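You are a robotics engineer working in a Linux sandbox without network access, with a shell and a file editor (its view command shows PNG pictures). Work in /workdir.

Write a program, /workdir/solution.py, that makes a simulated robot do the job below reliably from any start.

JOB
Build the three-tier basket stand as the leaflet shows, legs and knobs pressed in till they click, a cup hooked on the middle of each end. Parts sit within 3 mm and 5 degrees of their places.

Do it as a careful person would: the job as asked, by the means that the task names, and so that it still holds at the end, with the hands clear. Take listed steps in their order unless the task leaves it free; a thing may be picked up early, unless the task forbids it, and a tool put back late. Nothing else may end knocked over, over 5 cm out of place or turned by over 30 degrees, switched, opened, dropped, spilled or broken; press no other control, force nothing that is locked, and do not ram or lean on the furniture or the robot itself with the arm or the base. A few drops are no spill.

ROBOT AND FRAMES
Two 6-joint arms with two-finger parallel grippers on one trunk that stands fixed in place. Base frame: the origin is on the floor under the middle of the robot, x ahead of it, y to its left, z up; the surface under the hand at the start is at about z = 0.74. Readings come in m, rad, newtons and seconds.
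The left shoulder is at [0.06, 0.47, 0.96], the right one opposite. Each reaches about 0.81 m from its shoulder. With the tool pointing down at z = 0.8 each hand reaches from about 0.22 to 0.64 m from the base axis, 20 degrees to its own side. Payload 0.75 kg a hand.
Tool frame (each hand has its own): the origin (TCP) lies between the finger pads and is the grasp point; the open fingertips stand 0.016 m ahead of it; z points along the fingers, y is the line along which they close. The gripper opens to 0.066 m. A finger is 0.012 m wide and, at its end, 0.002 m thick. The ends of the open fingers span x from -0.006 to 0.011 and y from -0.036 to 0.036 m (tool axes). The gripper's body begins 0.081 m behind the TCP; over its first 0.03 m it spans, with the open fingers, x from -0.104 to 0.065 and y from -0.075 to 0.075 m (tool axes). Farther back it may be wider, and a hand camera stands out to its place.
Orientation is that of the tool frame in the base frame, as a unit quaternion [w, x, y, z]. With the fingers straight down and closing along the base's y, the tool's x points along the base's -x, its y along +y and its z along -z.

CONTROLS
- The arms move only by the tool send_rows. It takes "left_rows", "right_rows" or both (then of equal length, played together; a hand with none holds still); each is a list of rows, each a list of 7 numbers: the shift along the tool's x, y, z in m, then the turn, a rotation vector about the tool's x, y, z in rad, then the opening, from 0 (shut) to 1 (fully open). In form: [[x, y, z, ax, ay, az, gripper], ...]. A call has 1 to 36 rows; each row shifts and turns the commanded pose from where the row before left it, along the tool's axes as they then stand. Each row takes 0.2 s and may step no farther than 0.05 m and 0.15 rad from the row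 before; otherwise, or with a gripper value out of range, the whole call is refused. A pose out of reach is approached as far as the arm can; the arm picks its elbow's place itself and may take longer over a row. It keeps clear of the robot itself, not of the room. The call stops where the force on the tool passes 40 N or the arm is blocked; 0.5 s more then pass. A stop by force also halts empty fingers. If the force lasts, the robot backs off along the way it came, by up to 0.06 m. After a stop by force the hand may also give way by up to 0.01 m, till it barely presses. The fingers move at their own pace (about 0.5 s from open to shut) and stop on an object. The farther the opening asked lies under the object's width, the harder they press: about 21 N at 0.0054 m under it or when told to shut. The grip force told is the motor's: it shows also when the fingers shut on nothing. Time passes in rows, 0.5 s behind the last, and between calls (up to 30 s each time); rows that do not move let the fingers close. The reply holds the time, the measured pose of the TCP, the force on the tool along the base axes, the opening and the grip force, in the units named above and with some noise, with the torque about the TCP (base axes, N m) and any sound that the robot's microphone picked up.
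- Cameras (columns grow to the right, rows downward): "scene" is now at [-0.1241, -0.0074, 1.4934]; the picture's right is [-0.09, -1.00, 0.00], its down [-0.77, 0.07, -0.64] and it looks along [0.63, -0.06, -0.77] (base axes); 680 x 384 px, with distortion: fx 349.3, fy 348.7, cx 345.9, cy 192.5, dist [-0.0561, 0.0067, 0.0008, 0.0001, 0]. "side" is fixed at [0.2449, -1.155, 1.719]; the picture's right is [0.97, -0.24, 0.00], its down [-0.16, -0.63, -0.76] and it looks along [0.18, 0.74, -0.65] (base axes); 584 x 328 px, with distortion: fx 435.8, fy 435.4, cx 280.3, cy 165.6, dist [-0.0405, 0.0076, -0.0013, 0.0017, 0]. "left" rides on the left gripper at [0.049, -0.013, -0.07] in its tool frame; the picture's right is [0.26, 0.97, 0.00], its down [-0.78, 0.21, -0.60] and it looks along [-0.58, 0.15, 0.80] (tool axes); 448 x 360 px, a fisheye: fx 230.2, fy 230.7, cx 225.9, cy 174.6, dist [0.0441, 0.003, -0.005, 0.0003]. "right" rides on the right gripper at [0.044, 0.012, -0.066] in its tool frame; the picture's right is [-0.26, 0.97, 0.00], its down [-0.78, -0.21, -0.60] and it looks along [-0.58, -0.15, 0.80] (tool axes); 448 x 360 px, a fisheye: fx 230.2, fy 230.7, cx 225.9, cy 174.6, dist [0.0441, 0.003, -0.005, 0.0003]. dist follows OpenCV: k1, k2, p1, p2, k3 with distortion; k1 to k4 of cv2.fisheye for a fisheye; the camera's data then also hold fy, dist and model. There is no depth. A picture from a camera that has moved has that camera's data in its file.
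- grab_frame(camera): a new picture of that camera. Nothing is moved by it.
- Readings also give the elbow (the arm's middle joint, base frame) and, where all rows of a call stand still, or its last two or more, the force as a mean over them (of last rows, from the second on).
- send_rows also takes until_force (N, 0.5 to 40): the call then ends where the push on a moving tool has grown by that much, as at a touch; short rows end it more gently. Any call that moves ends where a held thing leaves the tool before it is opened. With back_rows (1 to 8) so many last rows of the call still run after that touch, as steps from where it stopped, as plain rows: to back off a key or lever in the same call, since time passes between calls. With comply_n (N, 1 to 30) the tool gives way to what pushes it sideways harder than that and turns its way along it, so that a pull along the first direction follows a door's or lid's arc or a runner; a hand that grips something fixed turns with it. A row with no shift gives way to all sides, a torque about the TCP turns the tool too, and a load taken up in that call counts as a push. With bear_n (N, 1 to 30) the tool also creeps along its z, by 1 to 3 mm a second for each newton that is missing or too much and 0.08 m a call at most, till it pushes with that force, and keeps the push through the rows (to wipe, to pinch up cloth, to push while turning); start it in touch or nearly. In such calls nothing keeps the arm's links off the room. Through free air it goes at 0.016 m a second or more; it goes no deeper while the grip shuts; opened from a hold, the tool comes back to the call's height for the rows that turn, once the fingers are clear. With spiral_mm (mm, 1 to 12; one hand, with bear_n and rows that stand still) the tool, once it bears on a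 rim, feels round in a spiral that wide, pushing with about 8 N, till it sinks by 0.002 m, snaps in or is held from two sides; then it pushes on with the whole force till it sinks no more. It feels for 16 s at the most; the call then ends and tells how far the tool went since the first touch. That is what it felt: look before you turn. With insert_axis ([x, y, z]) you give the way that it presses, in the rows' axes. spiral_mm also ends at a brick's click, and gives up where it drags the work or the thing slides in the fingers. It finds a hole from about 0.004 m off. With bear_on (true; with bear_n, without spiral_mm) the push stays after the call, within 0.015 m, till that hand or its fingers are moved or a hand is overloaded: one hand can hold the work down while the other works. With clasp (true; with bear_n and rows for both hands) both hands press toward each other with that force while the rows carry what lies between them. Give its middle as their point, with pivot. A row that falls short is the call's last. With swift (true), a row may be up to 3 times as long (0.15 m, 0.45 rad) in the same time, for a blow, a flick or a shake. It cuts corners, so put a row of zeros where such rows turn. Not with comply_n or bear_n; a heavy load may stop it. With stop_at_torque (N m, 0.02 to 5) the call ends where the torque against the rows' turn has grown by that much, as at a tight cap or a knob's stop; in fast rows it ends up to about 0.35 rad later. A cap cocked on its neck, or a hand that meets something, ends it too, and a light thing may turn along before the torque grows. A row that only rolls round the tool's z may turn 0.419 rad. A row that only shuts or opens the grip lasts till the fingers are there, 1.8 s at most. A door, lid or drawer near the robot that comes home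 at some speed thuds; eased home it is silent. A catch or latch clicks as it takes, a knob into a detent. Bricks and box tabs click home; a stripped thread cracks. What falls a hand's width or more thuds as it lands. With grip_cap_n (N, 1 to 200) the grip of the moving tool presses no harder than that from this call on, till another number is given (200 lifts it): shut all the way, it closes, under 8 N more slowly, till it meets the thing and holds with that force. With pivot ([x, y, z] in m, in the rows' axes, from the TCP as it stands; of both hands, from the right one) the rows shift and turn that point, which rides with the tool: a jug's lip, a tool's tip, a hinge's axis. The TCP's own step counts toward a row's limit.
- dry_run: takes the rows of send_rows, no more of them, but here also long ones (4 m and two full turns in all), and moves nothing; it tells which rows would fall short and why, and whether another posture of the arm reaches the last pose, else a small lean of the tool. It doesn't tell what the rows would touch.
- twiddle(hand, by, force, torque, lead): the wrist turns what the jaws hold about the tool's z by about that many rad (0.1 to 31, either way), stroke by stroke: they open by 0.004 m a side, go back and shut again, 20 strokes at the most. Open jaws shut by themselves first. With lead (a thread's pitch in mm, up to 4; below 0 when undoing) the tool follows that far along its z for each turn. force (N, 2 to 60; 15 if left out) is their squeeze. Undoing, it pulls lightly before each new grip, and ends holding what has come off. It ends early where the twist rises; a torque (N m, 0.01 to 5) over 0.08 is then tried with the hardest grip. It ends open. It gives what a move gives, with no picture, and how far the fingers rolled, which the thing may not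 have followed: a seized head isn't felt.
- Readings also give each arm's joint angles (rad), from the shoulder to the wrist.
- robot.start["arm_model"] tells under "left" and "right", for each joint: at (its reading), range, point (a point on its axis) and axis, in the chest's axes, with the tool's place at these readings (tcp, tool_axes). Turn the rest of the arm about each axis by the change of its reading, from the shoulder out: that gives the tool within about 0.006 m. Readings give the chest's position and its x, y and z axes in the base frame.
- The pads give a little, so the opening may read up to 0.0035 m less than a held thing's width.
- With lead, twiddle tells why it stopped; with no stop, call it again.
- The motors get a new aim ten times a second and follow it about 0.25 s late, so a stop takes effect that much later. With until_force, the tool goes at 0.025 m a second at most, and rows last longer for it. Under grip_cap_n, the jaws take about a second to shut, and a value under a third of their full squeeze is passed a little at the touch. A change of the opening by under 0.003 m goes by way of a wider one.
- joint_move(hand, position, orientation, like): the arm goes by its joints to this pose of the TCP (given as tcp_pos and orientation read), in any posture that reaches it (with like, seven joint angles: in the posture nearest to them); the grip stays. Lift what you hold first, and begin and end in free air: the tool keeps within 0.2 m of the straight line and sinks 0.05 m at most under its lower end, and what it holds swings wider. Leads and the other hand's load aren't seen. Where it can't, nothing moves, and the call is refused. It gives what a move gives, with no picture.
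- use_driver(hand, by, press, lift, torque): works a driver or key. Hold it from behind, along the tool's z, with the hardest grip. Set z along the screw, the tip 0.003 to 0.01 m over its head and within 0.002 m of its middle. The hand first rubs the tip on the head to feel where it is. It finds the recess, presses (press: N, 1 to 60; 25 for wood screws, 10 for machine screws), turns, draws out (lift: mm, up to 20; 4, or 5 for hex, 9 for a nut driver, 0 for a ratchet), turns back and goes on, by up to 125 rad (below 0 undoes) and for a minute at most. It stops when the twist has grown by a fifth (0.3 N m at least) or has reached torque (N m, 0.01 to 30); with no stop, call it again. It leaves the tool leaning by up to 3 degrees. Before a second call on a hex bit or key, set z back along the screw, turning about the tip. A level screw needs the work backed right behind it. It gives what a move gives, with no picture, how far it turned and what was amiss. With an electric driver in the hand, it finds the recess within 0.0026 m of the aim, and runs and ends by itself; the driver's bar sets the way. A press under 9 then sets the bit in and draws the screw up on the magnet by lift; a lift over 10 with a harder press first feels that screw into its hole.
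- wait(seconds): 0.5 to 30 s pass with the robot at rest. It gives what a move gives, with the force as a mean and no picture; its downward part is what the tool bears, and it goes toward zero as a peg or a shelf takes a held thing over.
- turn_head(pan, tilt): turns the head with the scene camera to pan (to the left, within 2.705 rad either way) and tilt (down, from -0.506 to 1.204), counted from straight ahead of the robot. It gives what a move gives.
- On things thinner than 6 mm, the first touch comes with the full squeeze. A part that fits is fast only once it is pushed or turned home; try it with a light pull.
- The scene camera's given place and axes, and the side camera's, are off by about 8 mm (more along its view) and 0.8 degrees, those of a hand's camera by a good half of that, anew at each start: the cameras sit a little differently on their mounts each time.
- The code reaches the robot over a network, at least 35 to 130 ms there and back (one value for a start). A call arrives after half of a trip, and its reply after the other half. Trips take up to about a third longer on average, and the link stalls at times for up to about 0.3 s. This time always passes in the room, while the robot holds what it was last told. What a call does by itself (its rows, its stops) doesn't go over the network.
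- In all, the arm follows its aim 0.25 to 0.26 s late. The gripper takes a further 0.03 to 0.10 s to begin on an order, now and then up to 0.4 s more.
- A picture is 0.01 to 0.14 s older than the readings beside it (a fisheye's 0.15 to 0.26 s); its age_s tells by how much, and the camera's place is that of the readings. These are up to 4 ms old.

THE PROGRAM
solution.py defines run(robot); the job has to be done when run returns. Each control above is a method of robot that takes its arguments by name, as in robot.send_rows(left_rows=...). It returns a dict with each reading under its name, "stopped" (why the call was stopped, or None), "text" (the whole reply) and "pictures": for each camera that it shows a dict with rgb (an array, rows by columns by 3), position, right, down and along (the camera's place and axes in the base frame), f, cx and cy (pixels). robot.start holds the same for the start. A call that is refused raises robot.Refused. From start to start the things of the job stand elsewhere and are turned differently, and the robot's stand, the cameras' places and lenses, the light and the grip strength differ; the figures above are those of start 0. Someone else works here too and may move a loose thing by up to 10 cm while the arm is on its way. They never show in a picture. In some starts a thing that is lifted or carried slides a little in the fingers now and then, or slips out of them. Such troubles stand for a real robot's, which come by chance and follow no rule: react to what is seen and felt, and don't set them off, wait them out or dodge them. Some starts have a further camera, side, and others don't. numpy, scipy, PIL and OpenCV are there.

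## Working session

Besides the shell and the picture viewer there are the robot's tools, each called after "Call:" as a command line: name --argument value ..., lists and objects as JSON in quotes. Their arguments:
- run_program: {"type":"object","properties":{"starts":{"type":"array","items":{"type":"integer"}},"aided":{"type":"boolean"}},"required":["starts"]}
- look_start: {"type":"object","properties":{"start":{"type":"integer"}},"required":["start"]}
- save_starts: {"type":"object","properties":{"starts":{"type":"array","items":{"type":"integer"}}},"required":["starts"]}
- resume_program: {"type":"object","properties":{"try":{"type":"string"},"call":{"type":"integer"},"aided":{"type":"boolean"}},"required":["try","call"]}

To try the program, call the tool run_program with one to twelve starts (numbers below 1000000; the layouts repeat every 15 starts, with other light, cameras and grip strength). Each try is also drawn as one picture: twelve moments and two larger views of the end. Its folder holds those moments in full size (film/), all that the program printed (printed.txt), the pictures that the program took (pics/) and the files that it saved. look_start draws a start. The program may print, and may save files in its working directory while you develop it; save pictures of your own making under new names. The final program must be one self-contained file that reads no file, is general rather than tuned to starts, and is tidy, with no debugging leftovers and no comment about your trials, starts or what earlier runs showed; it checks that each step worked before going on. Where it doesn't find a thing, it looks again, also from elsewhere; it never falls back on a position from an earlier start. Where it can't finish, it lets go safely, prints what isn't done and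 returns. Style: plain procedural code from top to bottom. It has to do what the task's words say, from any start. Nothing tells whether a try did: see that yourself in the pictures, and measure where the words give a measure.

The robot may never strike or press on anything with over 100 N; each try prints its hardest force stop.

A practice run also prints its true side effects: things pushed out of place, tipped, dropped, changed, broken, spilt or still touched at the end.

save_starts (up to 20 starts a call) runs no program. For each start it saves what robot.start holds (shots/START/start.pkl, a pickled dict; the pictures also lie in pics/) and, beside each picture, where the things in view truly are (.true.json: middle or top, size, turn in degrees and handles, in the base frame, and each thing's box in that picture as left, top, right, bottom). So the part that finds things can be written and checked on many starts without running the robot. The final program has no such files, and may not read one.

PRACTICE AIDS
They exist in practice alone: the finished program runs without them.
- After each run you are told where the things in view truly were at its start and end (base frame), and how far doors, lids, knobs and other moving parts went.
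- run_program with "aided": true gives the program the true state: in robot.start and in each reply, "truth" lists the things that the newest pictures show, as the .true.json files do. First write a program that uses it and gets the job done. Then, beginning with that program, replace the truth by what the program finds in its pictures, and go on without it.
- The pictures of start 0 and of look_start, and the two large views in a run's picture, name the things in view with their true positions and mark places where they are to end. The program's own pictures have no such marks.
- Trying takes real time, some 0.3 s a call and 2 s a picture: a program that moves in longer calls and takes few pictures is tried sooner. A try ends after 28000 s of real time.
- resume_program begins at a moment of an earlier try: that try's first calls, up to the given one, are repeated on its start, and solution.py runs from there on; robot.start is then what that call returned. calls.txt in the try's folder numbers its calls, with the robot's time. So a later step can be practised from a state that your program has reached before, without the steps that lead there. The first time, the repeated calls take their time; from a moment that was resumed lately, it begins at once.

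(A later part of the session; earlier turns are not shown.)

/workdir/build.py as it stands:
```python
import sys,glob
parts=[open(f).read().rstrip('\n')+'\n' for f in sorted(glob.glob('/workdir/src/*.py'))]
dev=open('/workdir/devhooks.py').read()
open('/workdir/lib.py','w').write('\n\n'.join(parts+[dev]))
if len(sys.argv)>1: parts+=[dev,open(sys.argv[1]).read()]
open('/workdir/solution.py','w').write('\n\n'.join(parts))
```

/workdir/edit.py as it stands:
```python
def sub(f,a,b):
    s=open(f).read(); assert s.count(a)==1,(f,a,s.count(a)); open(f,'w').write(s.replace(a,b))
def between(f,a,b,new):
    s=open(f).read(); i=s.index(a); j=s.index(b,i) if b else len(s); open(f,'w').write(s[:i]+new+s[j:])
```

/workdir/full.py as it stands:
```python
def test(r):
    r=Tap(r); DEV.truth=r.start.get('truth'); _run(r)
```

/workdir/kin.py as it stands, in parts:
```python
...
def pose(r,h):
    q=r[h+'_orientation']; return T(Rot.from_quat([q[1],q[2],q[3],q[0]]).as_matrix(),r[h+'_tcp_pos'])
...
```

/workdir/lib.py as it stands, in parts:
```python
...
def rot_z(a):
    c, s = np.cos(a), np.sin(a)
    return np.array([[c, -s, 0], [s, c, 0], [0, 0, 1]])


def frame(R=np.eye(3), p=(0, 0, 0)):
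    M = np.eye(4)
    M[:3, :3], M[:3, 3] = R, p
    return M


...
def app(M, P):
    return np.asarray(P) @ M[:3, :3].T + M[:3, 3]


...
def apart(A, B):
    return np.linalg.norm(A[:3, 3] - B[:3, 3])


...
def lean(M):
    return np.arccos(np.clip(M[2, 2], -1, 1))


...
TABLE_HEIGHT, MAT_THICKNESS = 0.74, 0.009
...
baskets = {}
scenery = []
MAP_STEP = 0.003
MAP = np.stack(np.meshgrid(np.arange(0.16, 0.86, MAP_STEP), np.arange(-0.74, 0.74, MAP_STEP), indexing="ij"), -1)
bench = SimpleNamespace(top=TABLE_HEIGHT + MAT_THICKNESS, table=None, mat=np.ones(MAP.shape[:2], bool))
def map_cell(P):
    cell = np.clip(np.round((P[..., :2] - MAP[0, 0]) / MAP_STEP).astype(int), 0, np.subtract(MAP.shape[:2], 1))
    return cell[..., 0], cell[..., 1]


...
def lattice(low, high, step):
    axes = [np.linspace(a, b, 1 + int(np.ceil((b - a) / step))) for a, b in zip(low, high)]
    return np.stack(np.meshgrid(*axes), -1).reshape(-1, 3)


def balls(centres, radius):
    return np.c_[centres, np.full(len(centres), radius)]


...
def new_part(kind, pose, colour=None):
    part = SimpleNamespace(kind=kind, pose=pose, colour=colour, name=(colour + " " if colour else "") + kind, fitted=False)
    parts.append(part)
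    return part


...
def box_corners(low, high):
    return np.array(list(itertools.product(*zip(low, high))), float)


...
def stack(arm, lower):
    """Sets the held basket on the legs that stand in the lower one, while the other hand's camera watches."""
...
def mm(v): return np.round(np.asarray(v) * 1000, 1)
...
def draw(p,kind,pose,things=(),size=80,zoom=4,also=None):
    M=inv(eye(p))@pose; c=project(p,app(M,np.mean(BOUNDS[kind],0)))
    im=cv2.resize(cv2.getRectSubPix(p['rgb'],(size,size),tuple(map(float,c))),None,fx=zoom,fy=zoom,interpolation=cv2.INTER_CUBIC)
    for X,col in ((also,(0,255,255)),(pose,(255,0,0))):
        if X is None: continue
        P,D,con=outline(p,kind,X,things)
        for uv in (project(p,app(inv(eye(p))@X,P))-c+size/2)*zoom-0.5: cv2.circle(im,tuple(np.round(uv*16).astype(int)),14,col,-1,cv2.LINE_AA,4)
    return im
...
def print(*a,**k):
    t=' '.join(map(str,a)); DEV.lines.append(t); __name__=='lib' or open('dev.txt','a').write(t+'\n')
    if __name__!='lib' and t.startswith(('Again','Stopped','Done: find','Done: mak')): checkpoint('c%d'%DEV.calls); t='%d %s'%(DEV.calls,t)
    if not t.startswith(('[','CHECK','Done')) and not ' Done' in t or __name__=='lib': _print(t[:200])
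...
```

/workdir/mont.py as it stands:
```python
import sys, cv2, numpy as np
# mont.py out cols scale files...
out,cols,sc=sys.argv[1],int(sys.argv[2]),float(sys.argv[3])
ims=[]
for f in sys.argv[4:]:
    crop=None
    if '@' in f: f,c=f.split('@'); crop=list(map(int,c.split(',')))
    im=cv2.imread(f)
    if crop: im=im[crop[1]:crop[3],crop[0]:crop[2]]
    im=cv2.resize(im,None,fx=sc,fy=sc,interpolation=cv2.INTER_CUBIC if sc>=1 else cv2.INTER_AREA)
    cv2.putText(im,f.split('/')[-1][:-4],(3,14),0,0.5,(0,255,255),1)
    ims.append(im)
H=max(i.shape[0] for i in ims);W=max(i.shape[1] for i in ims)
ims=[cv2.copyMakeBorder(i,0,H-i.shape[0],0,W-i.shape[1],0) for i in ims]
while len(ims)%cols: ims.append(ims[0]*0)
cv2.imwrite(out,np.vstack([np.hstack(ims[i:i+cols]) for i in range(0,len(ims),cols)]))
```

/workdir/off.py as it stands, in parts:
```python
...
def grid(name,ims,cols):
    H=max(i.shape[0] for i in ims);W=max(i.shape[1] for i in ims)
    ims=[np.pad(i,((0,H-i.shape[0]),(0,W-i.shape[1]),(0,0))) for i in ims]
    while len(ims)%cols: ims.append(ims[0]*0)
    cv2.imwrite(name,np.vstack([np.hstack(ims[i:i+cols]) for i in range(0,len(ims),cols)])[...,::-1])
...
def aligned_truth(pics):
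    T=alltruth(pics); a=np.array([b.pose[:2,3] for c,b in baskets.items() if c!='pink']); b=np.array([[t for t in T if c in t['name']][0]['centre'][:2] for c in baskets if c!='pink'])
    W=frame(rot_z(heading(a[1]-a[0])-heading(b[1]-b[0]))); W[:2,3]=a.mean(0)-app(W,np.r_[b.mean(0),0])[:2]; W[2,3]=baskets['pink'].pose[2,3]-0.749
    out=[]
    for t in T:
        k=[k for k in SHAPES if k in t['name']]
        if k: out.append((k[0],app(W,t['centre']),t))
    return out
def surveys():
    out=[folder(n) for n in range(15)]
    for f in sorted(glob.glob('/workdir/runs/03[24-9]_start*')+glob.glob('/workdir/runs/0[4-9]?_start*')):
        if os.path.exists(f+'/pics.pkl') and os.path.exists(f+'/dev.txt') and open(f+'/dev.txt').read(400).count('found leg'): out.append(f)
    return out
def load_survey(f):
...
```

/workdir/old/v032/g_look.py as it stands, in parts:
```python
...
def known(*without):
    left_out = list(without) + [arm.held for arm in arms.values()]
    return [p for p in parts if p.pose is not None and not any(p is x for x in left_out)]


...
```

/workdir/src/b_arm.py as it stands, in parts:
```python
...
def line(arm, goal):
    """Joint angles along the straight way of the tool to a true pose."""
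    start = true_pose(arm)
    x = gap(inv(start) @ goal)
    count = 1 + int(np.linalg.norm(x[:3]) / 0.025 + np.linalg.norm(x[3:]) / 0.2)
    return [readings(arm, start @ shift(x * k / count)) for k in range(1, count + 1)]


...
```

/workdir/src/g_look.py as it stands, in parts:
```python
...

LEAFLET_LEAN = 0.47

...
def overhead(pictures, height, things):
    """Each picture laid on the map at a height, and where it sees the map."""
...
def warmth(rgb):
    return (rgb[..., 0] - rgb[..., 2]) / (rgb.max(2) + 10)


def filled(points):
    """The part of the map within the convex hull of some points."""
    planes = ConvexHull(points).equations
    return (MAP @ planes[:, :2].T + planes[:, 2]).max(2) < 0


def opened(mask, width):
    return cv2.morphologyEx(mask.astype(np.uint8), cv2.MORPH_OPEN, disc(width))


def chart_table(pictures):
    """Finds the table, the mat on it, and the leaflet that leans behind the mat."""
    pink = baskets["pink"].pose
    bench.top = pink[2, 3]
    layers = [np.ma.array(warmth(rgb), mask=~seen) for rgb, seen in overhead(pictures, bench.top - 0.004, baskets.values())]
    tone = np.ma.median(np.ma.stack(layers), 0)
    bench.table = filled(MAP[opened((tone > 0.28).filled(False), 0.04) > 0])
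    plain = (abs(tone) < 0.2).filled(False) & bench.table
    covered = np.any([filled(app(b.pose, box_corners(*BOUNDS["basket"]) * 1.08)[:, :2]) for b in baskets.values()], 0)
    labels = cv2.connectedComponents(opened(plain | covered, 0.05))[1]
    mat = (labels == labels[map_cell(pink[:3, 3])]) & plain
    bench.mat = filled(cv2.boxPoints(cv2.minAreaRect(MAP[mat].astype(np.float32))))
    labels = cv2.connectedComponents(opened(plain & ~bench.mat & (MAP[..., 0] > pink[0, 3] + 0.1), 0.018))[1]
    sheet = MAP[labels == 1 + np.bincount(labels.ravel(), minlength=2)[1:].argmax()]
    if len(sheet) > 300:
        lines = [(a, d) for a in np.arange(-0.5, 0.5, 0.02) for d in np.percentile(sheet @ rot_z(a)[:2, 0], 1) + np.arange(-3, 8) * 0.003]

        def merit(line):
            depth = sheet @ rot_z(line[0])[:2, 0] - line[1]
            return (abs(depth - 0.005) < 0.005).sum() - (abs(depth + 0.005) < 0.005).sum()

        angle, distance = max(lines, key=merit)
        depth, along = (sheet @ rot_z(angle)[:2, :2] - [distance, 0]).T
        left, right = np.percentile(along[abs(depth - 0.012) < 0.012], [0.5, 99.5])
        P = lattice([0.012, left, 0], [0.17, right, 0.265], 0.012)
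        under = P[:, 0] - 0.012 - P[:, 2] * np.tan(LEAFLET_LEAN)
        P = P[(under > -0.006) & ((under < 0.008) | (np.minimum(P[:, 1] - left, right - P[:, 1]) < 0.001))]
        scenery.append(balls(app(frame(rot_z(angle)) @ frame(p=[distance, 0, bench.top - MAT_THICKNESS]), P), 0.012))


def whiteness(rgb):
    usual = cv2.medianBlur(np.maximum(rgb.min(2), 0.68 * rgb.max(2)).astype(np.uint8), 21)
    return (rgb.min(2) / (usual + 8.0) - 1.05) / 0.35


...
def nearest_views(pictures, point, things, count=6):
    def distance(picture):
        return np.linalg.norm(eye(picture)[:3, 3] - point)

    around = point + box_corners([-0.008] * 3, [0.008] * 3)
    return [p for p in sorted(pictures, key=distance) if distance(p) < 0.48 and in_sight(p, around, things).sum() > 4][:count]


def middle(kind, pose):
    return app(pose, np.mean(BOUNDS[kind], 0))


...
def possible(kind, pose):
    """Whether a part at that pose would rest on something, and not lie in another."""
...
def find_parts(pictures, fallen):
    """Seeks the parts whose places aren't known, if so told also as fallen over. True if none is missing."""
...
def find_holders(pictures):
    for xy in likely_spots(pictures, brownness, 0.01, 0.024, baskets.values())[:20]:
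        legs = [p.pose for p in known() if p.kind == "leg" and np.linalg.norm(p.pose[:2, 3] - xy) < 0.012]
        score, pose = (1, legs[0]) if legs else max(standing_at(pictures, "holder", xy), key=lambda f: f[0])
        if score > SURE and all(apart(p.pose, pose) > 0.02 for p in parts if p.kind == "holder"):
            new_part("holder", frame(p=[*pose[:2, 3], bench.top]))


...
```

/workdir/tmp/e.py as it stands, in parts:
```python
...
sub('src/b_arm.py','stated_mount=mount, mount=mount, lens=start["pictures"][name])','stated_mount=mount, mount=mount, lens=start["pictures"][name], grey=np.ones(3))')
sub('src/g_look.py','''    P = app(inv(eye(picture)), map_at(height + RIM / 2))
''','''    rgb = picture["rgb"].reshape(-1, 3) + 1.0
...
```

View /workdir/tmp/a.png

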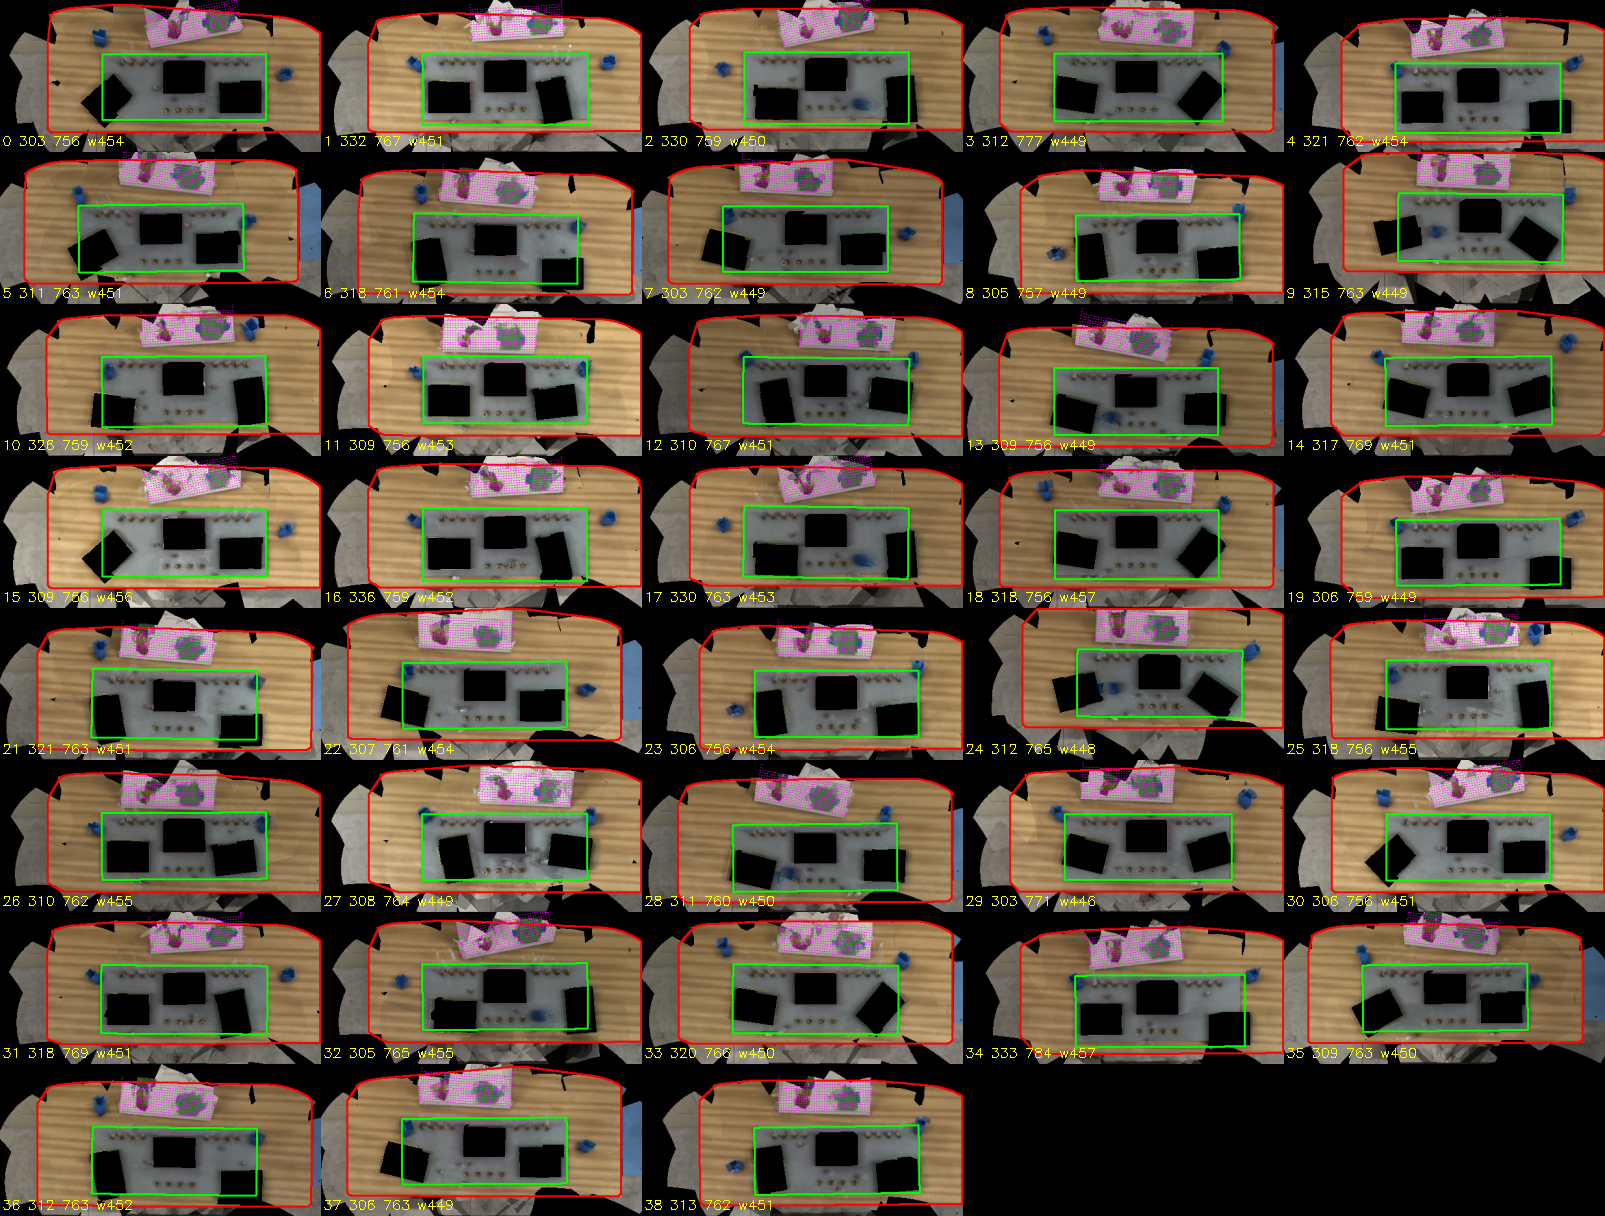

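```bash
cd /workdir; python3 - <<'E'
from edit import *
sub('src/g_look.py','''    mat = (labels == labels[map_cell(pink[:3, 3])]) & plain
''','''    mat = opened((labels == labels[map_cell(pink[:3, 3])]) & plain, 0.03) > 0
''')
E
python3 build.py full.py
cat > t_survey.py <<'E'
import sys,time
from off import *
S=surveys(); S=S[int(sys.argv[2])::2] if sys.argv[2] in '01' else [f for f in S if any(f.endswith(a) for a in sys.argv[2:])]
for f in S:
    pics=load_survey(f); t=time.time(); chart_table(pics); sc={}
    for kind in ["leg"] * 8 + ["knob"] * 4 + ["cup"] * 2: new_part(kind,None)
    if sys.argv[1]=='0': lib.log=lambda w,k,found:sc.update({k:found})
    else: lib.print=lambda *a:sys.stdout.write(' '.join(a)+'\n')
    ok=find_parts(pics,sys.argv[1]=='1'); find_holders(pics)
    T=aligned_truth(pics); err=[]
    for p in parts:
        if p.kind in('leg','knob','cup') and p.pose is not None:
            d,tt=min(((np.linalg.norm(c-middle(p.kind,p.pose)),t_) for k,c,t_ in T if k==p.kind),key=lambda x:x[0]); err.append((d,abs(tt['tilt']-np.degrees(lean(p.pose)))))
    s=''
    for k,found in sc.items():
        s+=' %s %.2f/%.2f'%(k,min([a for a,M in found if any(M is p.pose for p in parts)],default=0),max([a for a,M in found if possible(k,M)],default=0))
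    print(f[14:],ok,'maxerr %.1f tilt %.0f'%(1000*max(e[0] for e in err),max(e[1] for e in err)),'holders',sum(p.kind=='holder' for p in parts),s,sorted(mm(cv2.minAreaRect(MAP[bench.mat].astype(np.float32))[1]).round().tolist()),flush=True)
E
(python3 t_survey.py 0 0 > tmp/s1.txt 2>&1 & python3 t_survey.py 0 1 > tmp/s2.txt 2>&1; wait; cat tmp/s1.txt tmp/s2.txt)
```

```text
022_start0 True maxerr 3.9 tilt 2 holders 12  leg 0.57/0.30 cup 0.80/0.00 knob 0.64/0.42 [303.0, 756.0]
023_start2 True maxerr 2.7 tilt 2 holders 12  leg 0.59/0.25 cup 0.80/0.00 knob 0.52/0.17 [303.0, 756.0]
023_start4 True maxerr 4.3 tilt 2 holders 12  leg 0.67/0.17 cup 0.81/0.00 knob 0.69/0.18 [306.0, 762.0]
023_start6 True maxerr 3.3 tilt 3 holders 12  leg 0.60/0.31 cup 0.75/0.00 knob 0.48/0.01 [318.0, 760.0]
024_start8 True maxerr 3.4 tilt 2 holders 12  leg 0.63/0.24 cup 0.81/0.00 knob 0.72/0.48 [305.0, 642.0]
024_start10 True maxerr 5.9 tilt 3 holders 12  leg 0.60/0.31 cup 0.78/0.00 knob 0.71/0.21 [303.0, 760.0]
024_start12 True maxerr 4.5 tilt 2 holders 12  leg 0.60/0.12 cup 0.81/0.00 knob 0.57/0.09 [310.0, 768.0]
024_start14 True maxerr 3.8 tilt 2 holders 12  leg 0.65/0.34 cup 0.78/0.00 knob 0.54/-0.00 [317.0, 765.0]
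032_start16 True maxerr 3.6 tilt 2 holders 12  leg 0.64/0.36 cup 0.79/0.00 knob 0.73/0.13 [310.0, 765.0]
032_start18 True maxerr 3.1 tilt 2 holders 12  leg 0.62/0.27 cup 0.78/0.00 knob 0.59/0.14 [306.0, 756.0]
032_start21 True maxerr 3.4 tilt 2 holders 12  leg 0.65/0.23 cup 0.79/0.00 knob 0.54/0.03 [321.0, 763.0]
032_start23 True maxerr 4.4 tilt 2 holders 12  leg 0.62/0.24 cup 0.81/0.00 knob 0.62/0.08 [309.0, 756.0]
032_start25 True maxerr 5.3 tilt 3 holders 12  leg 0.57/0.27 cup 0.78/0.00 knob 0.60/0.33 [303.0, 760.0]
034_start27 True maxerr 4.2 tilt 1 holders 12  leg 0.57/0.08 cup 0.75/0.00 knob 0.72/0.15 [309.0, 765.0]
034_start29 True maxerr 3.8 tilt 2 holders 12  leg 0.57/0.20 cup 0.78/0.00 knob 0.62/0.27 [303.0, 759.0]
034_start31 True maxerr 3.6 tilt 2 holders 12  leg 0.67/0.20 cup 0.81/0.00 knob 0.66/0.20 [312.0, 767.0]
034_start33 True maxerr 3.4 tilt 3 holders 12  leg 0.63/0.26 cup 0.78/0.00 knob 0.59/0.11 [319.0, 763.0]
034_start35 True maxerr 3.1 tilt 3 holders 12  leg 0.60/0.21 cup 0.74/0.00 knob 0.67/-0.01 [309.0, 763.0]
034_start37 True maxerr 3.1 tilt 2 holders 12  leg 0.63/0.21 cup 0.83/0.00 knob 0.60/0.16 [307.0, 738.0]
023_start1 True maxerr 3.7 tilt 2 holders 12  leg 0.60/0.20 cup 0.77/0.00 knob 0.68/0.16 [310.0, 768.0]
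023_start3 True maxerr 3.1 tilt 4 holders 12  leg 0.57/0.25 cup 0.78/0.00 knob 0.61/0.16 [312.0, 756.0]
023_start5 True maxerr 5.9 tilt 4 holders 12  leg 0.46/0.19 cup 0.74/0.00 knob 0.65/0.14 [312.0, 763.0]
022_start7 True maxerr 3.2 tilt 2 holders 12  leg 0.60/0.23 cup 0.82/0.00 knob 0.66/0.13 [303.0, 726.0]
022_start9 True maxerr 3.0 tilt 2 holders 12  leg 0.51/0.23 cup 0.80/0.00 knob 0.60/0.12 [306.0, 756.0]
024_start11 True maxerr 4.9 tilt 2 holders 12  leg 0.55/0.18 cup 0.77/0.00 knob 0.63/0.07 [309.0, 756.0]
024_start13 True maxerr 3.8 tilt 3 holders 12  leg 0.69/0.29 cup 0.74/0.00 knob 0.60/0.14 [312.0, 756.0]
032_start15 True maxerr 4.8 tilt 4 holders 12  leg 0.56/0.14 cup 0.77/0.00 knob 0.61/0.15 [312.0, 760.0]
032_start17 True maxerr 3.5 tilt 3 holders 12  leg 0.61/0.23 cup 0.81/0.00 knob 0.60/0.10 [303.0, 759.0]
032_start19 True maxerr 4.9 tilt 2 holders 12  leg 0.64/0.20 cup 0.80/0.00 knob 0.71/0.23 [306.0, 760.0]
032_start22 True maxerr 3.5 tilt 3 holders 12  leg 0.56/0.18 cup 0.80/0.00 knob 0.62/0.01 [307.0, 736.0]
032_start24 True maxerr 3.3 tilt 2 holders 12  leg 0.56/0.31 cup 0.78/0.00 knob 0.61/0.18 [309.0, 765.0]
032_start26 True maxerr 3.8 tilt 1 holders 12  leg 0.53/0.23 cup 0.73/0.00 knob 0.59/0.10 [310.0, 762.0]
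034_start28 True maxerr 4.0 tilt 5 holders 12  leg 0.55/0.31 cup 0.68/0.00 knob 0.54/0.11 [312.0, 756.0]
034_start30 True maxerr 3.9 tilt 3 holders 12  leg 0.61/0.27 cup 0.79/0.00 knob 0.61/0.49 [306.0, 756.0]
034_start32 True maxerr 3.6 tilt 2 holders 12  leg 0.58/0.25 cup 0.79/0.00 knob 0.63/0.12 [306.0, 765.0]
034_start34 True maxerr 4.8 tilt 1 holders 12  leg 0.64/0.16 cup 0.81/0.00 knob 0.69/0.27 [307.0, 762.0]
034_start36 True maxerr 3.6 tilt 2 holders 12  leg 0.63/0.38 cup 0.78/0.00 knob 0.53/0.04 [311.0, 764.0]
034_start38 True maxerr 3.9 tilt 5 holders 12  leg 0.65/0.29 cup 0.76/0.00 knob 0.63/0.04 [307.0, 762.0]
```

```bash
cd /workdir; sed -i 's/ & plain, 0.03) > 0/ \& plain, 0.012) > 0/' src/g_look.py; python3 build.py full.py; cat > t8.py <<'E'
from off import *
ims=[]
for f in [f for f in surveys() if f.endswith(('024_start8','034_start30','022_start0','022_start7','034_start37','034_start34','032_start16'))]:
    pics=load_survey(f); chart_table(pics); sc={}
    for kind in ["leg"] * 8 + ["knob"] * 4 + ["cup"] * 2: new_part(kind,None)
    lib.log=lambda w,k,found:sc.update({k:found})
    find_parts(pics,False)
    a,M=max([(a,M) for a,M in sc['knob'] if possible('knob',M)],key=lambda f:f[0])
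    print(f,a,mm(M[:3,3]),mm(cv2.minAreaRect(MAP[bench.mat].astype(np.float32))[1]),[mm(p.pose[:3,3]) for p in parts if apart(p.pose,M)<.05])
    if a>.4:
        v=nearest_views(pics,middle('knob',M),known()); ims+=[draw(p,'knob',M,size=60) for p in v]+[np.zeros((240,240,3),np.uint8)]*(6-len(v))
grid('tmp/a.png',ims,6)
E
python3 t8.py
```

```text
/workdir/runs/022_start0 0.422234222019702 [ 763.3 -329.1  738.2] [756. 303.] []
/workdir/runs/022_start7 0.134025570437201 [608.7 225.8 746.7] [756. 303.] [array([565.1, 226.1, 751.2])]
/workdir/runs/024_start8 0.48392326107755723 [ 680.  -260.6  744.9] [304.8 645.4] []
/workdir/runs/032_start16 0.13487153386481807 [ 623.1 -404.4  733.2] [312.2 765.4] []
/workdir/runs/034_start30 0.48867001506832575 [ 740.  -204.1  741.9] [756. 306.] []
/workdir/runs/034_start34 0.26677217646839907 [587.4 137.8 755.1] [306.9 762.4] []
/workdir/runs/034_start37 0.15565221141963564 [275.8 253.3 741.5] [306.8 738.5] []
```

View /workdir/tmp/a.png

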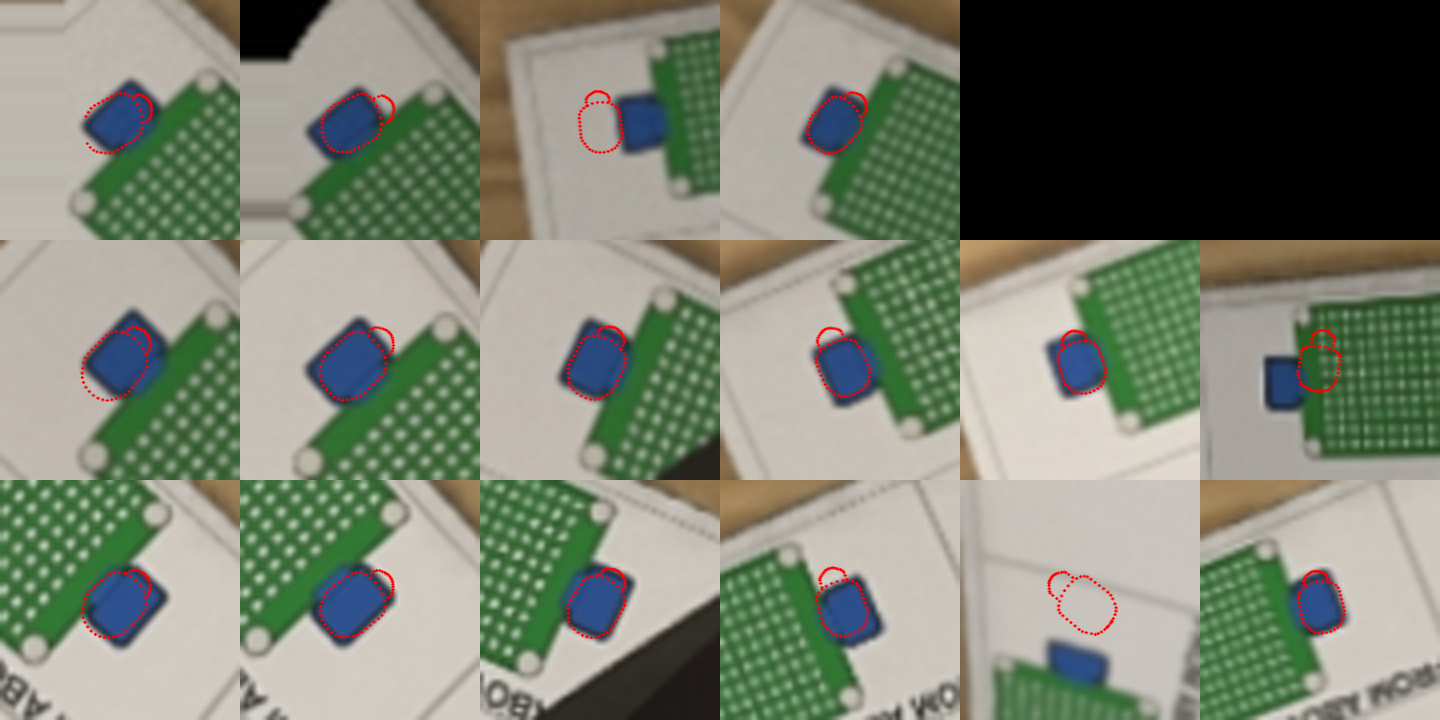

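```bash
cd /workdir; cat > tmp/e.py <<'E'
import sys; sys.path.insert(0,'/workdir')
from edit import *
sub('src/g_look.py','LEAFLET_LEAN = 0.47','LEAFLET_LEAN, MAT_HALF = 0.47, np.array([0.15, 0.375])')
between('src/g_look.py','def chart_table(pictures):','def whiteness','''def chart_mat(evidence):
    """Lays the mat where it covers the most grey and the least wood."""
    found, size = [], tuple((2 * MAT_HALF[::-1] / MAP_STEP).astype(int) | 1)
    for angle in np.arange(-0.2, 0.2, 0.005):
        P = MAP.mean((0, 1)) + (MAP - MAP.mean((0, 1))) @ rot_z(angle)[:2, :2].T
        merit = cv2.boxFilter(evidence[map_cell(P)], -1, size, borderType=cv2.BORDER_CONSTANT)
        found.append((merit.max(), angle, P.reshape(-1, 2)[merit.argmax()]))
    _, angle, centre = max(found, key=lambda f: f[0])
    bench.mat = (np.abs((MAP - centre) @ rot_z(angle)[:2, :2]) < MAT_HALF).all(2)


def chart_leaflet(sheet):
    """Notes the leaflet, which leans back from the front edge of the places that it hides."""
    def merit(line):
        depth = sheet @ rot_z(line[0])[:2, 0] - line[1]
        return (abs(depth - 0.005) < 0.005).sum() - (abs(depth + 0.005) < 0.005).sum()

    lines = [(a, d) for a in np.arange(-0.5, 0.5, 0.02) for d in np.percentile(sheet @ rot_z(a)[:2, 0], 1) + np.arange(-3, 8) * 0.003]
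    angle, distance = max(lines, key=merit)
    foot = frame(rot_z(angle)) @ frame(p=[distance, 0, bench.top - MAT_THICKNESS])
    depth, along = ((sheet - foot[:2, 3]) @ foot[:2, :2]).T
    left, right = np.percentile(along[abs(depth - 0.012) < 0.012], [0.5, 99.5])
    P = lattice([0.012, left, 0], [0.17, right, 0.265], 0.012)
    under = P[:, 0] - 0.012 - P[:, 2] * np.tan(LEAFLET_LEAN)
    P = P[(under > -0.006) & ((under < 0.008) | (np.minimum(P[:, 1] - left, right - P[:, 1]) < 0.001))]
    scenery.append(balls(app(foot, P), 0.012))
    bench.table &= ~filled(app(foot, box_corners([0.006, left, 0], [0.5, right, 0]))[:, :2])


def chart_table(pictures):
    """Finds the table, the mat on it, and the leaflet behind the mat."""
    pink = baskets["pink"].pose
    bench.top = pink[2, 3]
    layers = [np.ma.array(warmth(rgb), mask=~seen) for rgb, seen in overhead(pictures, bench.top - 0.004, baskets.values())]
    tone = np.ma.median(np.ma.stack(layers), 0)
    wood = (tone > 0.26).filled(False)
    bench.table = filled(MAP[opened(wood, 0.04) > 0])
    plain = (abs(tone) < 0.2).filled(False) & bench.table
    chart_mat(plain.astype(np.float32) - wood)
    labels = cv2.connectedComponents(opened(plain & ~bench.mat & (MAP[..., 0] > pink[0, 3] + 0.1), 0.018))[1]
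    sheet = MAP[labels == 1 + np.bincount(labels.ravel(), minlength=2)[1:].argmax()]
    if len(sheet) > 300:
        chart_leaflet(sheet)


''')
E
python3 tmp/e.py; python3 build.py full.py
sed -i 's/sorted(mm(cv2.minAreaRect(MAP\[bench.mat\].astype(np.float32))\[1\]).round().tolist())/mm(MAP[bench.mat].mean(0)-baskets["pink"].pose[:2,3])/' t_survey.py
(python3 t_survey.py 0 0 > tmp/s1.txt 2>&1 & python3 t_survey.py 0 1 > tmp/s2.txt 2>&1; wait; cat tmp/s1.txt tmp/s2.txt)
```

```text
022_start0 True maxerr 3.9 tilt 2 holders 12  leg 0.57/0.30 cup 0.80/0.00 knob 0.64/0.14 [-37.6  -6.7]
023_start2 True maxerr 2.7 tilt 2 holders 12  leg 0.59/0.25 cup 0.80/0.00 knob 0.52/0.17 [-38.9   4.7]
023_start4 True maxerr 4.3 tilt 2 holders 12  leg 0.67/0.25 cup 0.81/0.00 knob 0.69/0.23 [-39.    5.7]
023_start6 True maxerr 3.3 tilt 3 holders 12  leg 0.60/0.31 cup 0.75/0.00 knob 0.48/0.18 [-39.1   3.8]
024_start8 True maxerr 3.5 tilt 2 holders 12  leg 0.63/0.24 cup 0.81/0.00 knob 0.72/0.06 [-37.1  -4.6]
024_start10 True maxerr 5.9 tilt 3 holders 12  leg 0.60/0.31 cup 0.78/0.00 knob 0.71/0.21 [-37.6  -3.6]
024_start12 True maxerr 4.5 tilt 2 holders 12  leg 0.60/0.12 cup 0.81/0.00 knob 0.57/0.09 [-38.3   6.2]
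024_start14 True maxerr 3.8 tilt 2 holders 12  leg 0.65/0.34 cup 0.78/0.00 knob 0.54/0.25 [-38.2   1.9]
032_start16 True maxerr 3.6 tilt 2 holders 12  leg 0.64/0.36 cup 0.79/0.00 knob 0.73/0.21 [-39.    2.3]
032_start18 True maxerr 3.1 tilt 2 holders 12  leg 0.62/0.27 cup 0.78/0.00 knob 0.59/0.14 [-38.8  -4.5]
032_start21 True maxerr 3.4 tilt 2 holders 12  leg 0.65/0.23 cup 0.79/0.00 knob 0.54/0.03 [-39.1   3.3]
032_start23 True maxerr 4.4 tilt 2 holders 12  leg 0.62/0.24 cup 0.81/0.00 knob 0.62/0.16 [-39.8  -7.3]
032_start25 True maxerr 5.3 tilt 3 holders 12  leg 0.57/0.27 cup 0.78/0.00 knob 0.60/0.19 [-37.8  -5.8]
034_start27 True maxerr 4.2 tilt 1 holders 12  leg 0.57/0.12 cup 0.75/0.00 knob 0.72/0.12 [-37.8   4.7]
034_start29 True maxerr 3.8 tilt 2 holders 12  leg 0.57/0.20 cup 0.78/0.00 knob 0.62/0.20 [-38.8  -3.9]
034_start31 True maxerr 3.6 tilt 2 holders 12  leg 0.67/0.20 cup 0.81/0.00 knob 0.66/0.16 [-39.8  -6.4]
034_start33 True maxerr 3.9 tilt 3 holders 12  leg 0.63/0.26 cup 0.78/0.00 knob 0.59/0.11 [-38.7  -5.1]
034_start35 True maxerr 3.1 tilt 3 holders 12  leg 0.60/0.21 cup 0.74/0.00 knob 0.67/0.15 [-39.3  -9.1]
034_start37 True maxerr 3.1 tilt 2 holders 12  leg 0.63/0.21 cup 0.83/0.00 knob 0.60/0.16 [-38.2  -6.6]
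023_start1 True maxerr 3.7 tilt 2 holders 12  leg 0.60/0.20 cup 0.77/0.00 knob 0.68/0.16 [-37.2  -1.1]
023_start3 True maxerr 3.1 tilt 4 holders 12  leg 0.57/0.25 cup 0.78/0.00 knob 0.67/0.16 [-40.5  -4.7]
023_start5 True maxerr 5.9 tilt 4 holders 12  leg 0.46/0.19 cup 0.74/0.00 knob 0.65/0.13 [-38.5  -6.3]
022_start7 True maxerr 3.2 tilt 2 holders 12  leg 0.60/0.23 cup 0.82/0.24 knob 0.66/0.13 [-39.2  -5.9]
022_start9 True maxerr 3.0 tilt 2 holders 12  leg 0.51/0.23 cup 0.80/0.00 knob 0.60/0.12 [-38.3  -4.8]
024_start11 True maxerr 4.9 tilt 2 holders 12  leg 0.55/0.18 cup 0.77/0.00 knob 0.63/0.12 [-39.3  -4.1]
024_start13 True maxerr 3.8 tilt 3 holders 12  leg 0.69/0.29 cup 0.74/0.00 knob 0.60/0.15 [-38.9   0. ]
032_start15 True maxerr 4.8 tilt 4 holders 12  leg 0.56/0.14 cup 0.77/0.00 knob 0.58/0.15 [-39.9  -7.3]
032_start17 True maxerr 3.5 tilt 3 holders 12  leg 0.61/0.23 cup 0.81/0.00 knob 0.60/0.10 [-36.8   5.2]
032_start19 True maxerr 4.9 tilt 2 holders 12  leg 0.64/0.20 cup 0.80/0.00 knob 0.71/0.23 [-36.7  -6.4]
032_start22 True maxerr 3.5 tilt 3 holders 12  leg 0.56/0.18 cup 0.80/0.00 knob 0.62/0.01 [-38.8  -5.4]
032_start24 True maxerr 3.3 tilt 2 holders 12  leg 0.56/0.31 cup 0.78/0.00 knob 0.61/0.41 [-38.3  -8.3]
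032_start26 True maxerr 3.8 tilt 1 holders 12  leg 0.53/0.23 cup 0.73/0.00 knob 0.59/0.26 [-38.7  -3.3]
034_start28 True maxerr 4.0 tilt 5 holders 12  leg 0.55/0.31 cup 0.68/0.00 knob 0.54/0.17 [-38.8   1.2]
034_start30 True maxerr 3.9 tilt 3 holders 12  leg 0.61/0.27 cup 0.79/0.00 knob 0.61/0.15 [-38.9  -7.7]
034_start32 True maxerr 3.6 tilt 2 holders 12  leg 0.58/0.25 cup 0.79/0.00 knob 0.63/0.12 [-39.2   6.4]
034_start34 True maxerr 4.8 tilt 1 holders 12  leg 0.64/0.16 cup 0.81/0.00 knob 0.69/0.08 [-36.8   3.3]
034_start36 True maxerr 3.6 tilt 2 holders 12  leg 0.63/0.38 cup 0.78/0.00 knob 0.53/0.04 [-39.4   2.8]
034_start38 True maxerr 3.9 tilt 5 holders 12  leg 0.65/0.29 cup 0.76/0.00 knob 0.63/0.18 [-40.   -4.8]
```

```bash
cd /workdir; sed -i 's/np.array(\[0.15, 0.375\])/np.array([0.15, 0.38])/' src/g_look.py; python3 mont.py tmp/a.png 1 2 start0/pics/000_scene.png; ls runs/034_start30/film | head -30; cat shots/1000/pics/000_scene.true.json | head -c 1200
```

```text
00_0s.png
01_24s.png
02_81s.png
03_120s.png
04_206s.png
05_294s.png
06_449s.png
07_617s.png
08_764s.png
09_902s.png
10_1117s.png
11_1282s.png
{"time_s": 0.0, "things": [{"name": "yellow tier basket", "centre": [0.356, 0.213, 0.766], "size": [0.201, 0.141, 0.035], "yaw": -97.0, "tilt": 0, "foot_top_z": [0.749, 0.784], "box": [241, 198, 319, 250]}, {"name": "green tier basket", "centre": [0.401, -0.415, 0.766], "size": [0.201, 0.141, 0.035], "yaw": 8.0, "tilt": 0, "foot_top_z": [0.749, 0.784], "box": [454, 185, 527, 249]}, {"name": "hook-on cup", "centre": [0.709, -0.417, 0.762], "size": [0.043, 0.05, 0.045], "yaw": 124.0, "tilt": 0, "foot_top_z": [0.74, 0.785], "box": [456, 141, 474, 159]}, {"name": "hook-on cup", "centre": [0.524, 0.237, 0.771], "size": [0.043, 0.05, 0.045], "yaw": -65.0, "tilt": 0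, "foot_top_z": [0.749, 0.794], "box": [276, 170, 292, 190]}, {"name": "push-in leg", "centre": [0.565, 0.035, 0.793], "size": [0.02, 0.02, 0.086], "yaw": -90.0, "tilt": 0, "foot_top_z": [0.75, 0.836], "box": [340, 158, 347, 176]}, {"name": "push-in leg", "centre": [0.565, 0.082, 0.793], "size": [0.02, 0.02, 0.086], "yaw": -90.0, "tilt": 0, "foot_top_z": [0.75, 0.836], "box": [327, 158, 333, 176]}, {"name": "push-in leg", "centre": [0.565, 0.129, 0.793], "size": [0.02, 0.02, 0.086], "yaw": -90.0, "tilt": 0, "foot_top_z": [0.75,
```

View /workdir/tmp/a.png

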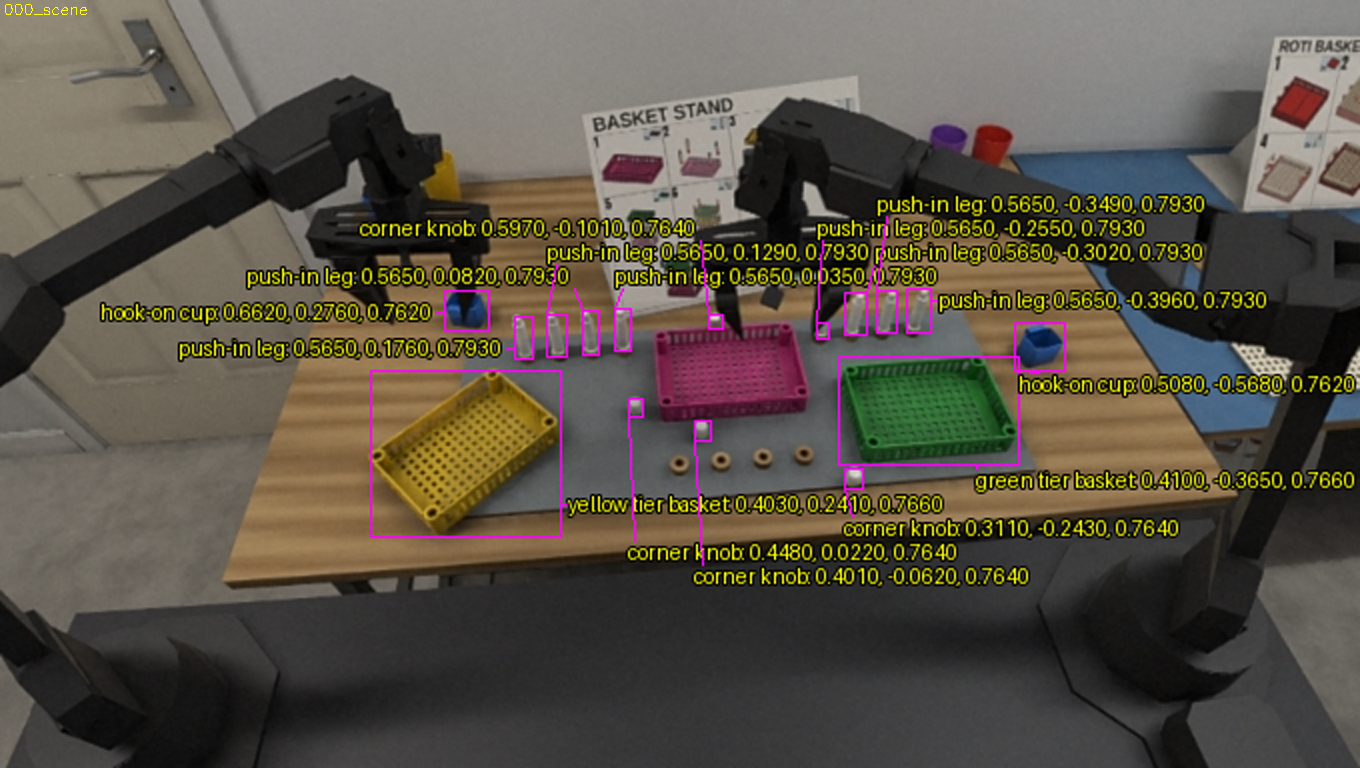

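```bash
cd /workdir; for s in 27 29 30 31 33 34 35 36 37 38; do f=runs/034_start$s/dev.txt; echo "$s stirs $(grep -c '] stir' $f) presses $(grep -c '] press' $f) $(grep 'hung' $f | sed 's/.*hung//; s/  */ /g' | awk '{printf "| %s ", $0}' | cut -c1-420)"; done; echo; grep -h '] load' runs/034_start*/dev.txt | sed 's/[][]/ /g' | awk '{k=$3; n[k]++; if ($9>20||$9<-20) t[k]++; if($4<.35) lo[k]++} END{for(k in n) print k,n[k],"turned",t[k],"low",lo[k]}'; grep '] load' runs/034_start*/dev.txt | sed 's/[][]/ /g; s/runs.034_//; s/.dev.txt//' | awk '$10>20||$10<-20||$5<.35' | sed 's/  */ /g' | head -50
```

```text
27 stirs 3 presses 11 |  2 0.77 [ 0.6 -0.1 0.7 -0.3 -9.2 0.2] true [-114.1 0. 7. ] |  2 0.84 [ -0.5 -0.4 1.1 0.2 -10.8 -0.1] true [-115.1 -0. 7. ] 
29 stirs 4 presses 11 |  2 0.77 [ 0.4 1.5 0.7 0.8 -11.9 0.7] true [-115. 2. 7.] |  2 0.78 [ 0. 0.9 0.9 0.4 -10.4 0.9] true [-115. 1. 7.] |  2 0.83 [-0.4 -0.3 1.5 -0.1 -8.5 0. ] true [-115. 1. 7.] 
30 stirs 8 presses 12 |  2 0.81 [ 0.4 1.7 0.5 -0.1 -11.8 0.3] true [-115. 2. 7.] |  2 0.81 [ 0.6 1.5 0.3 -0.6 -10.6 0.8] true [-115. 1. 7.] |  2 0.85 [ -0.1 -0.9 0.8 -0.6 -10.4 0. ] true [-115. 0. 7.] 
31 stirs 4 presses 11 |  2 0.78 [-0.2 -1.7 0.7 2.3 -6.5 0.3] true [-115. -2. 7.] |  2 0.78 [-0.1 2.2 1. 1. -9.7 0.4] true [-115. 2. 7.] |  2 0.77 [-0. -1.1 0.8 1.7 -8.7 0.8] true [-115. -1. 7.] |  2 0.83 [-0.8 -0.9 1.7 0. -3.2 -0.1] true [-115. -2. 7.] 
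33 stirs 7 presses 12 |  2 0.85 [ 0.8 0.9 0.6 -0.1 -10. -0.2] true [-115.1 0. 7. ] |  2 0.84 [ -0.6 0.7 1.2 -1.2 -10.1 0.3] true [-115. 1. 7.] 
34 stirs 7 presses 10 |  2 0.79 [ 0.1 1.4 0.7 0.9 -12.8 0.2] true [-115. 1. 7.] |  2 0.86 [ -0.3 -0.2 1.8 -0.1 -14.9 0.5] true [-114. 0. 7.] 
35 stirs 3 presses 13 |  2 0.83 [ 0.2 1.2 1.2 1.3 -8.3 0.8] true [-115. 1. 7.] |  2 0.84 [ 0.8 -2.8 0.6 -0.8 -11.7 -0.9] true [-115. -3. 7.] |  2 0.84 [ 0.7 -1.1 0.5 -1.1 -14.6 -0.8] true [-115. -1. 7.] 
36 stirs 0 presses 11 |  2 0.86 [ -0.2 0. 1.5 0.2 -11.3 0.9] true [-114. -1. 7.] |  2 0.85 [ 0.3 0.6 1.3 0.2 -11.6 -0.9] true [-115. 2. 7.] 
37 stirs 2 presses 13 |  2 0.84 [ 0.4 0.1 1.1 1.9 -5.3 0.5] true [-115. -1. 7.] |  2 0.83 [ 0.4 -1.6 1.1 -1. -18.7 -0.6] true [-115. -2. 7.] |  2 0.86 [ 0.4 -1. 0.5 0.4 -14.3 0.3] true [-115. -1. 7.] 
38 stirs 5 presses 9 |  2 0.78 [ 0.4 -0.6 0.5 0.6 -12.5 0. ] true [-115. -1. 7.] |  2 0.85 [ -0.2 -1.4 1.6 -0.6 -14.7 1. ] true [-115. -2. 7.] 

leg 160 turned 1 low 
cup 50 turned 3 low 
knob 86 turned  low 
start33: 373 load leg 0.72 3. -0.4 -0.1 2.5 76.7 -2.4 true -2.2 -0.2 -1. tilt 2/4
start33: 557 load cup 0.77 -3.5 0.7 3.3 -0.3 -76.3 -2.4 true -1.9 -1.4 0.8 tilt 0/1
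start38: 533 load cup 0.82 -3.5 0.3 -1.1 -0.3 -74. -0.1 true -12.3 -2.7 -2.4 tilt 0/2
start38: 535 load cup 0.78 -3.6 0.2 -1.9 0.2 -85.3 -2. true -9.7 -4. -1.9 tilt 4/1
```

```bash
cd /workdir; sed -n '/^\[2[3-6][0-9]\]/p' runs/034_start33/dev.txt | cut -c1-150 | head -50
```

```text
[231] held [ 0.1 -0.2 -1.8 -4.7 -5.3 -1.9] [107, 2, 6]
[231] held None
[232] lineup [0.7 1.2 4.1] F[ 1. -0.  2.]
[233] lineup [-0.1 -0.4  0.1] F[ 1. -0.  0.]
[234] advance [-0.2 -0.2 -0.1] F[ 1. -0.  0.]
[235] advance [ 0.  -0.3 -0.5] F[-0. -0.  0.]
[236] advance [ 0.3  0.8 -0.8] F[ 4.  0. -1.]
[237] advance [0.3 0.7 2.2] F[ 4.  0. -3.]
[238] advance [0.3 0.8 3.1] F[ 3.  0. -0.]
[239] advance [1.  0.2 4.8] F[1. 0. 2.]
[240] stir [-1.5  2.1  4.3] F[-8.  0. -1.]
[241] advance [1.7 0.7 4.3] F[ 4.  0. -0.]
[242] stir [-0.6  1.7  3.2] F[-8. -0. -1.]
[243] advance [-0.4  0.6 -1.7] F[-1. -0. -2.]
[244] advance [ 0.9 -0.6  5.6] F[-7. -1. -0.]
[245] stir [-1.   0.3  4.6] F[-9. -1. -2.]
[246] advance [0.4 0.4 1.3] F[6. 0. 0.]
[247] advance [0.3 0.4 3.9] F[2. 0. 1.]
[248] held [-0.   0.8 20.8  9.3 -8.9 -2.3] [110, 1, 4]
[253] held [-0.   0.2 -0.2  0.  -0.9  0.4] [113, 2, 5]
[253] held None
[254] lineup [ 2.3  0.5 10.2] F[1. 1. 0.]
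[255] lineup [0.3 1.1 4.5] F[1. 1. 0.]
[256] lineup [-0.1  0.3 -0.7] F[-4. -0.  0.]
[257] advance [0.6 0.1 0.9] F[2. 1. 0.]
[258] advance [-0.6  0.5 -0.8] F[-3. -1. -0.]
[259] advance [ 0.4  0.1 -0.6] F[ 7. -0.  2.]
[260] advance [ 0.3 -0.2  2.3] F[-4. -1.  3.]
[261] advance [ 0.6 -0.2  5. ] F[1. 0. 9.]
[262] stir [-2.1 -0.2 -3.9] F[-9. -1. -1.]
[263] advance [-0.2 -0.2 -0.5] F[ 2. -1.  2.]
[264] advance [-0.5 -0.4  0.2] F[-8. -1. -0.]
[265] held [-0.6 -1.   0.8 -2.3 -1.   1.5] [111, 1, 7]
```

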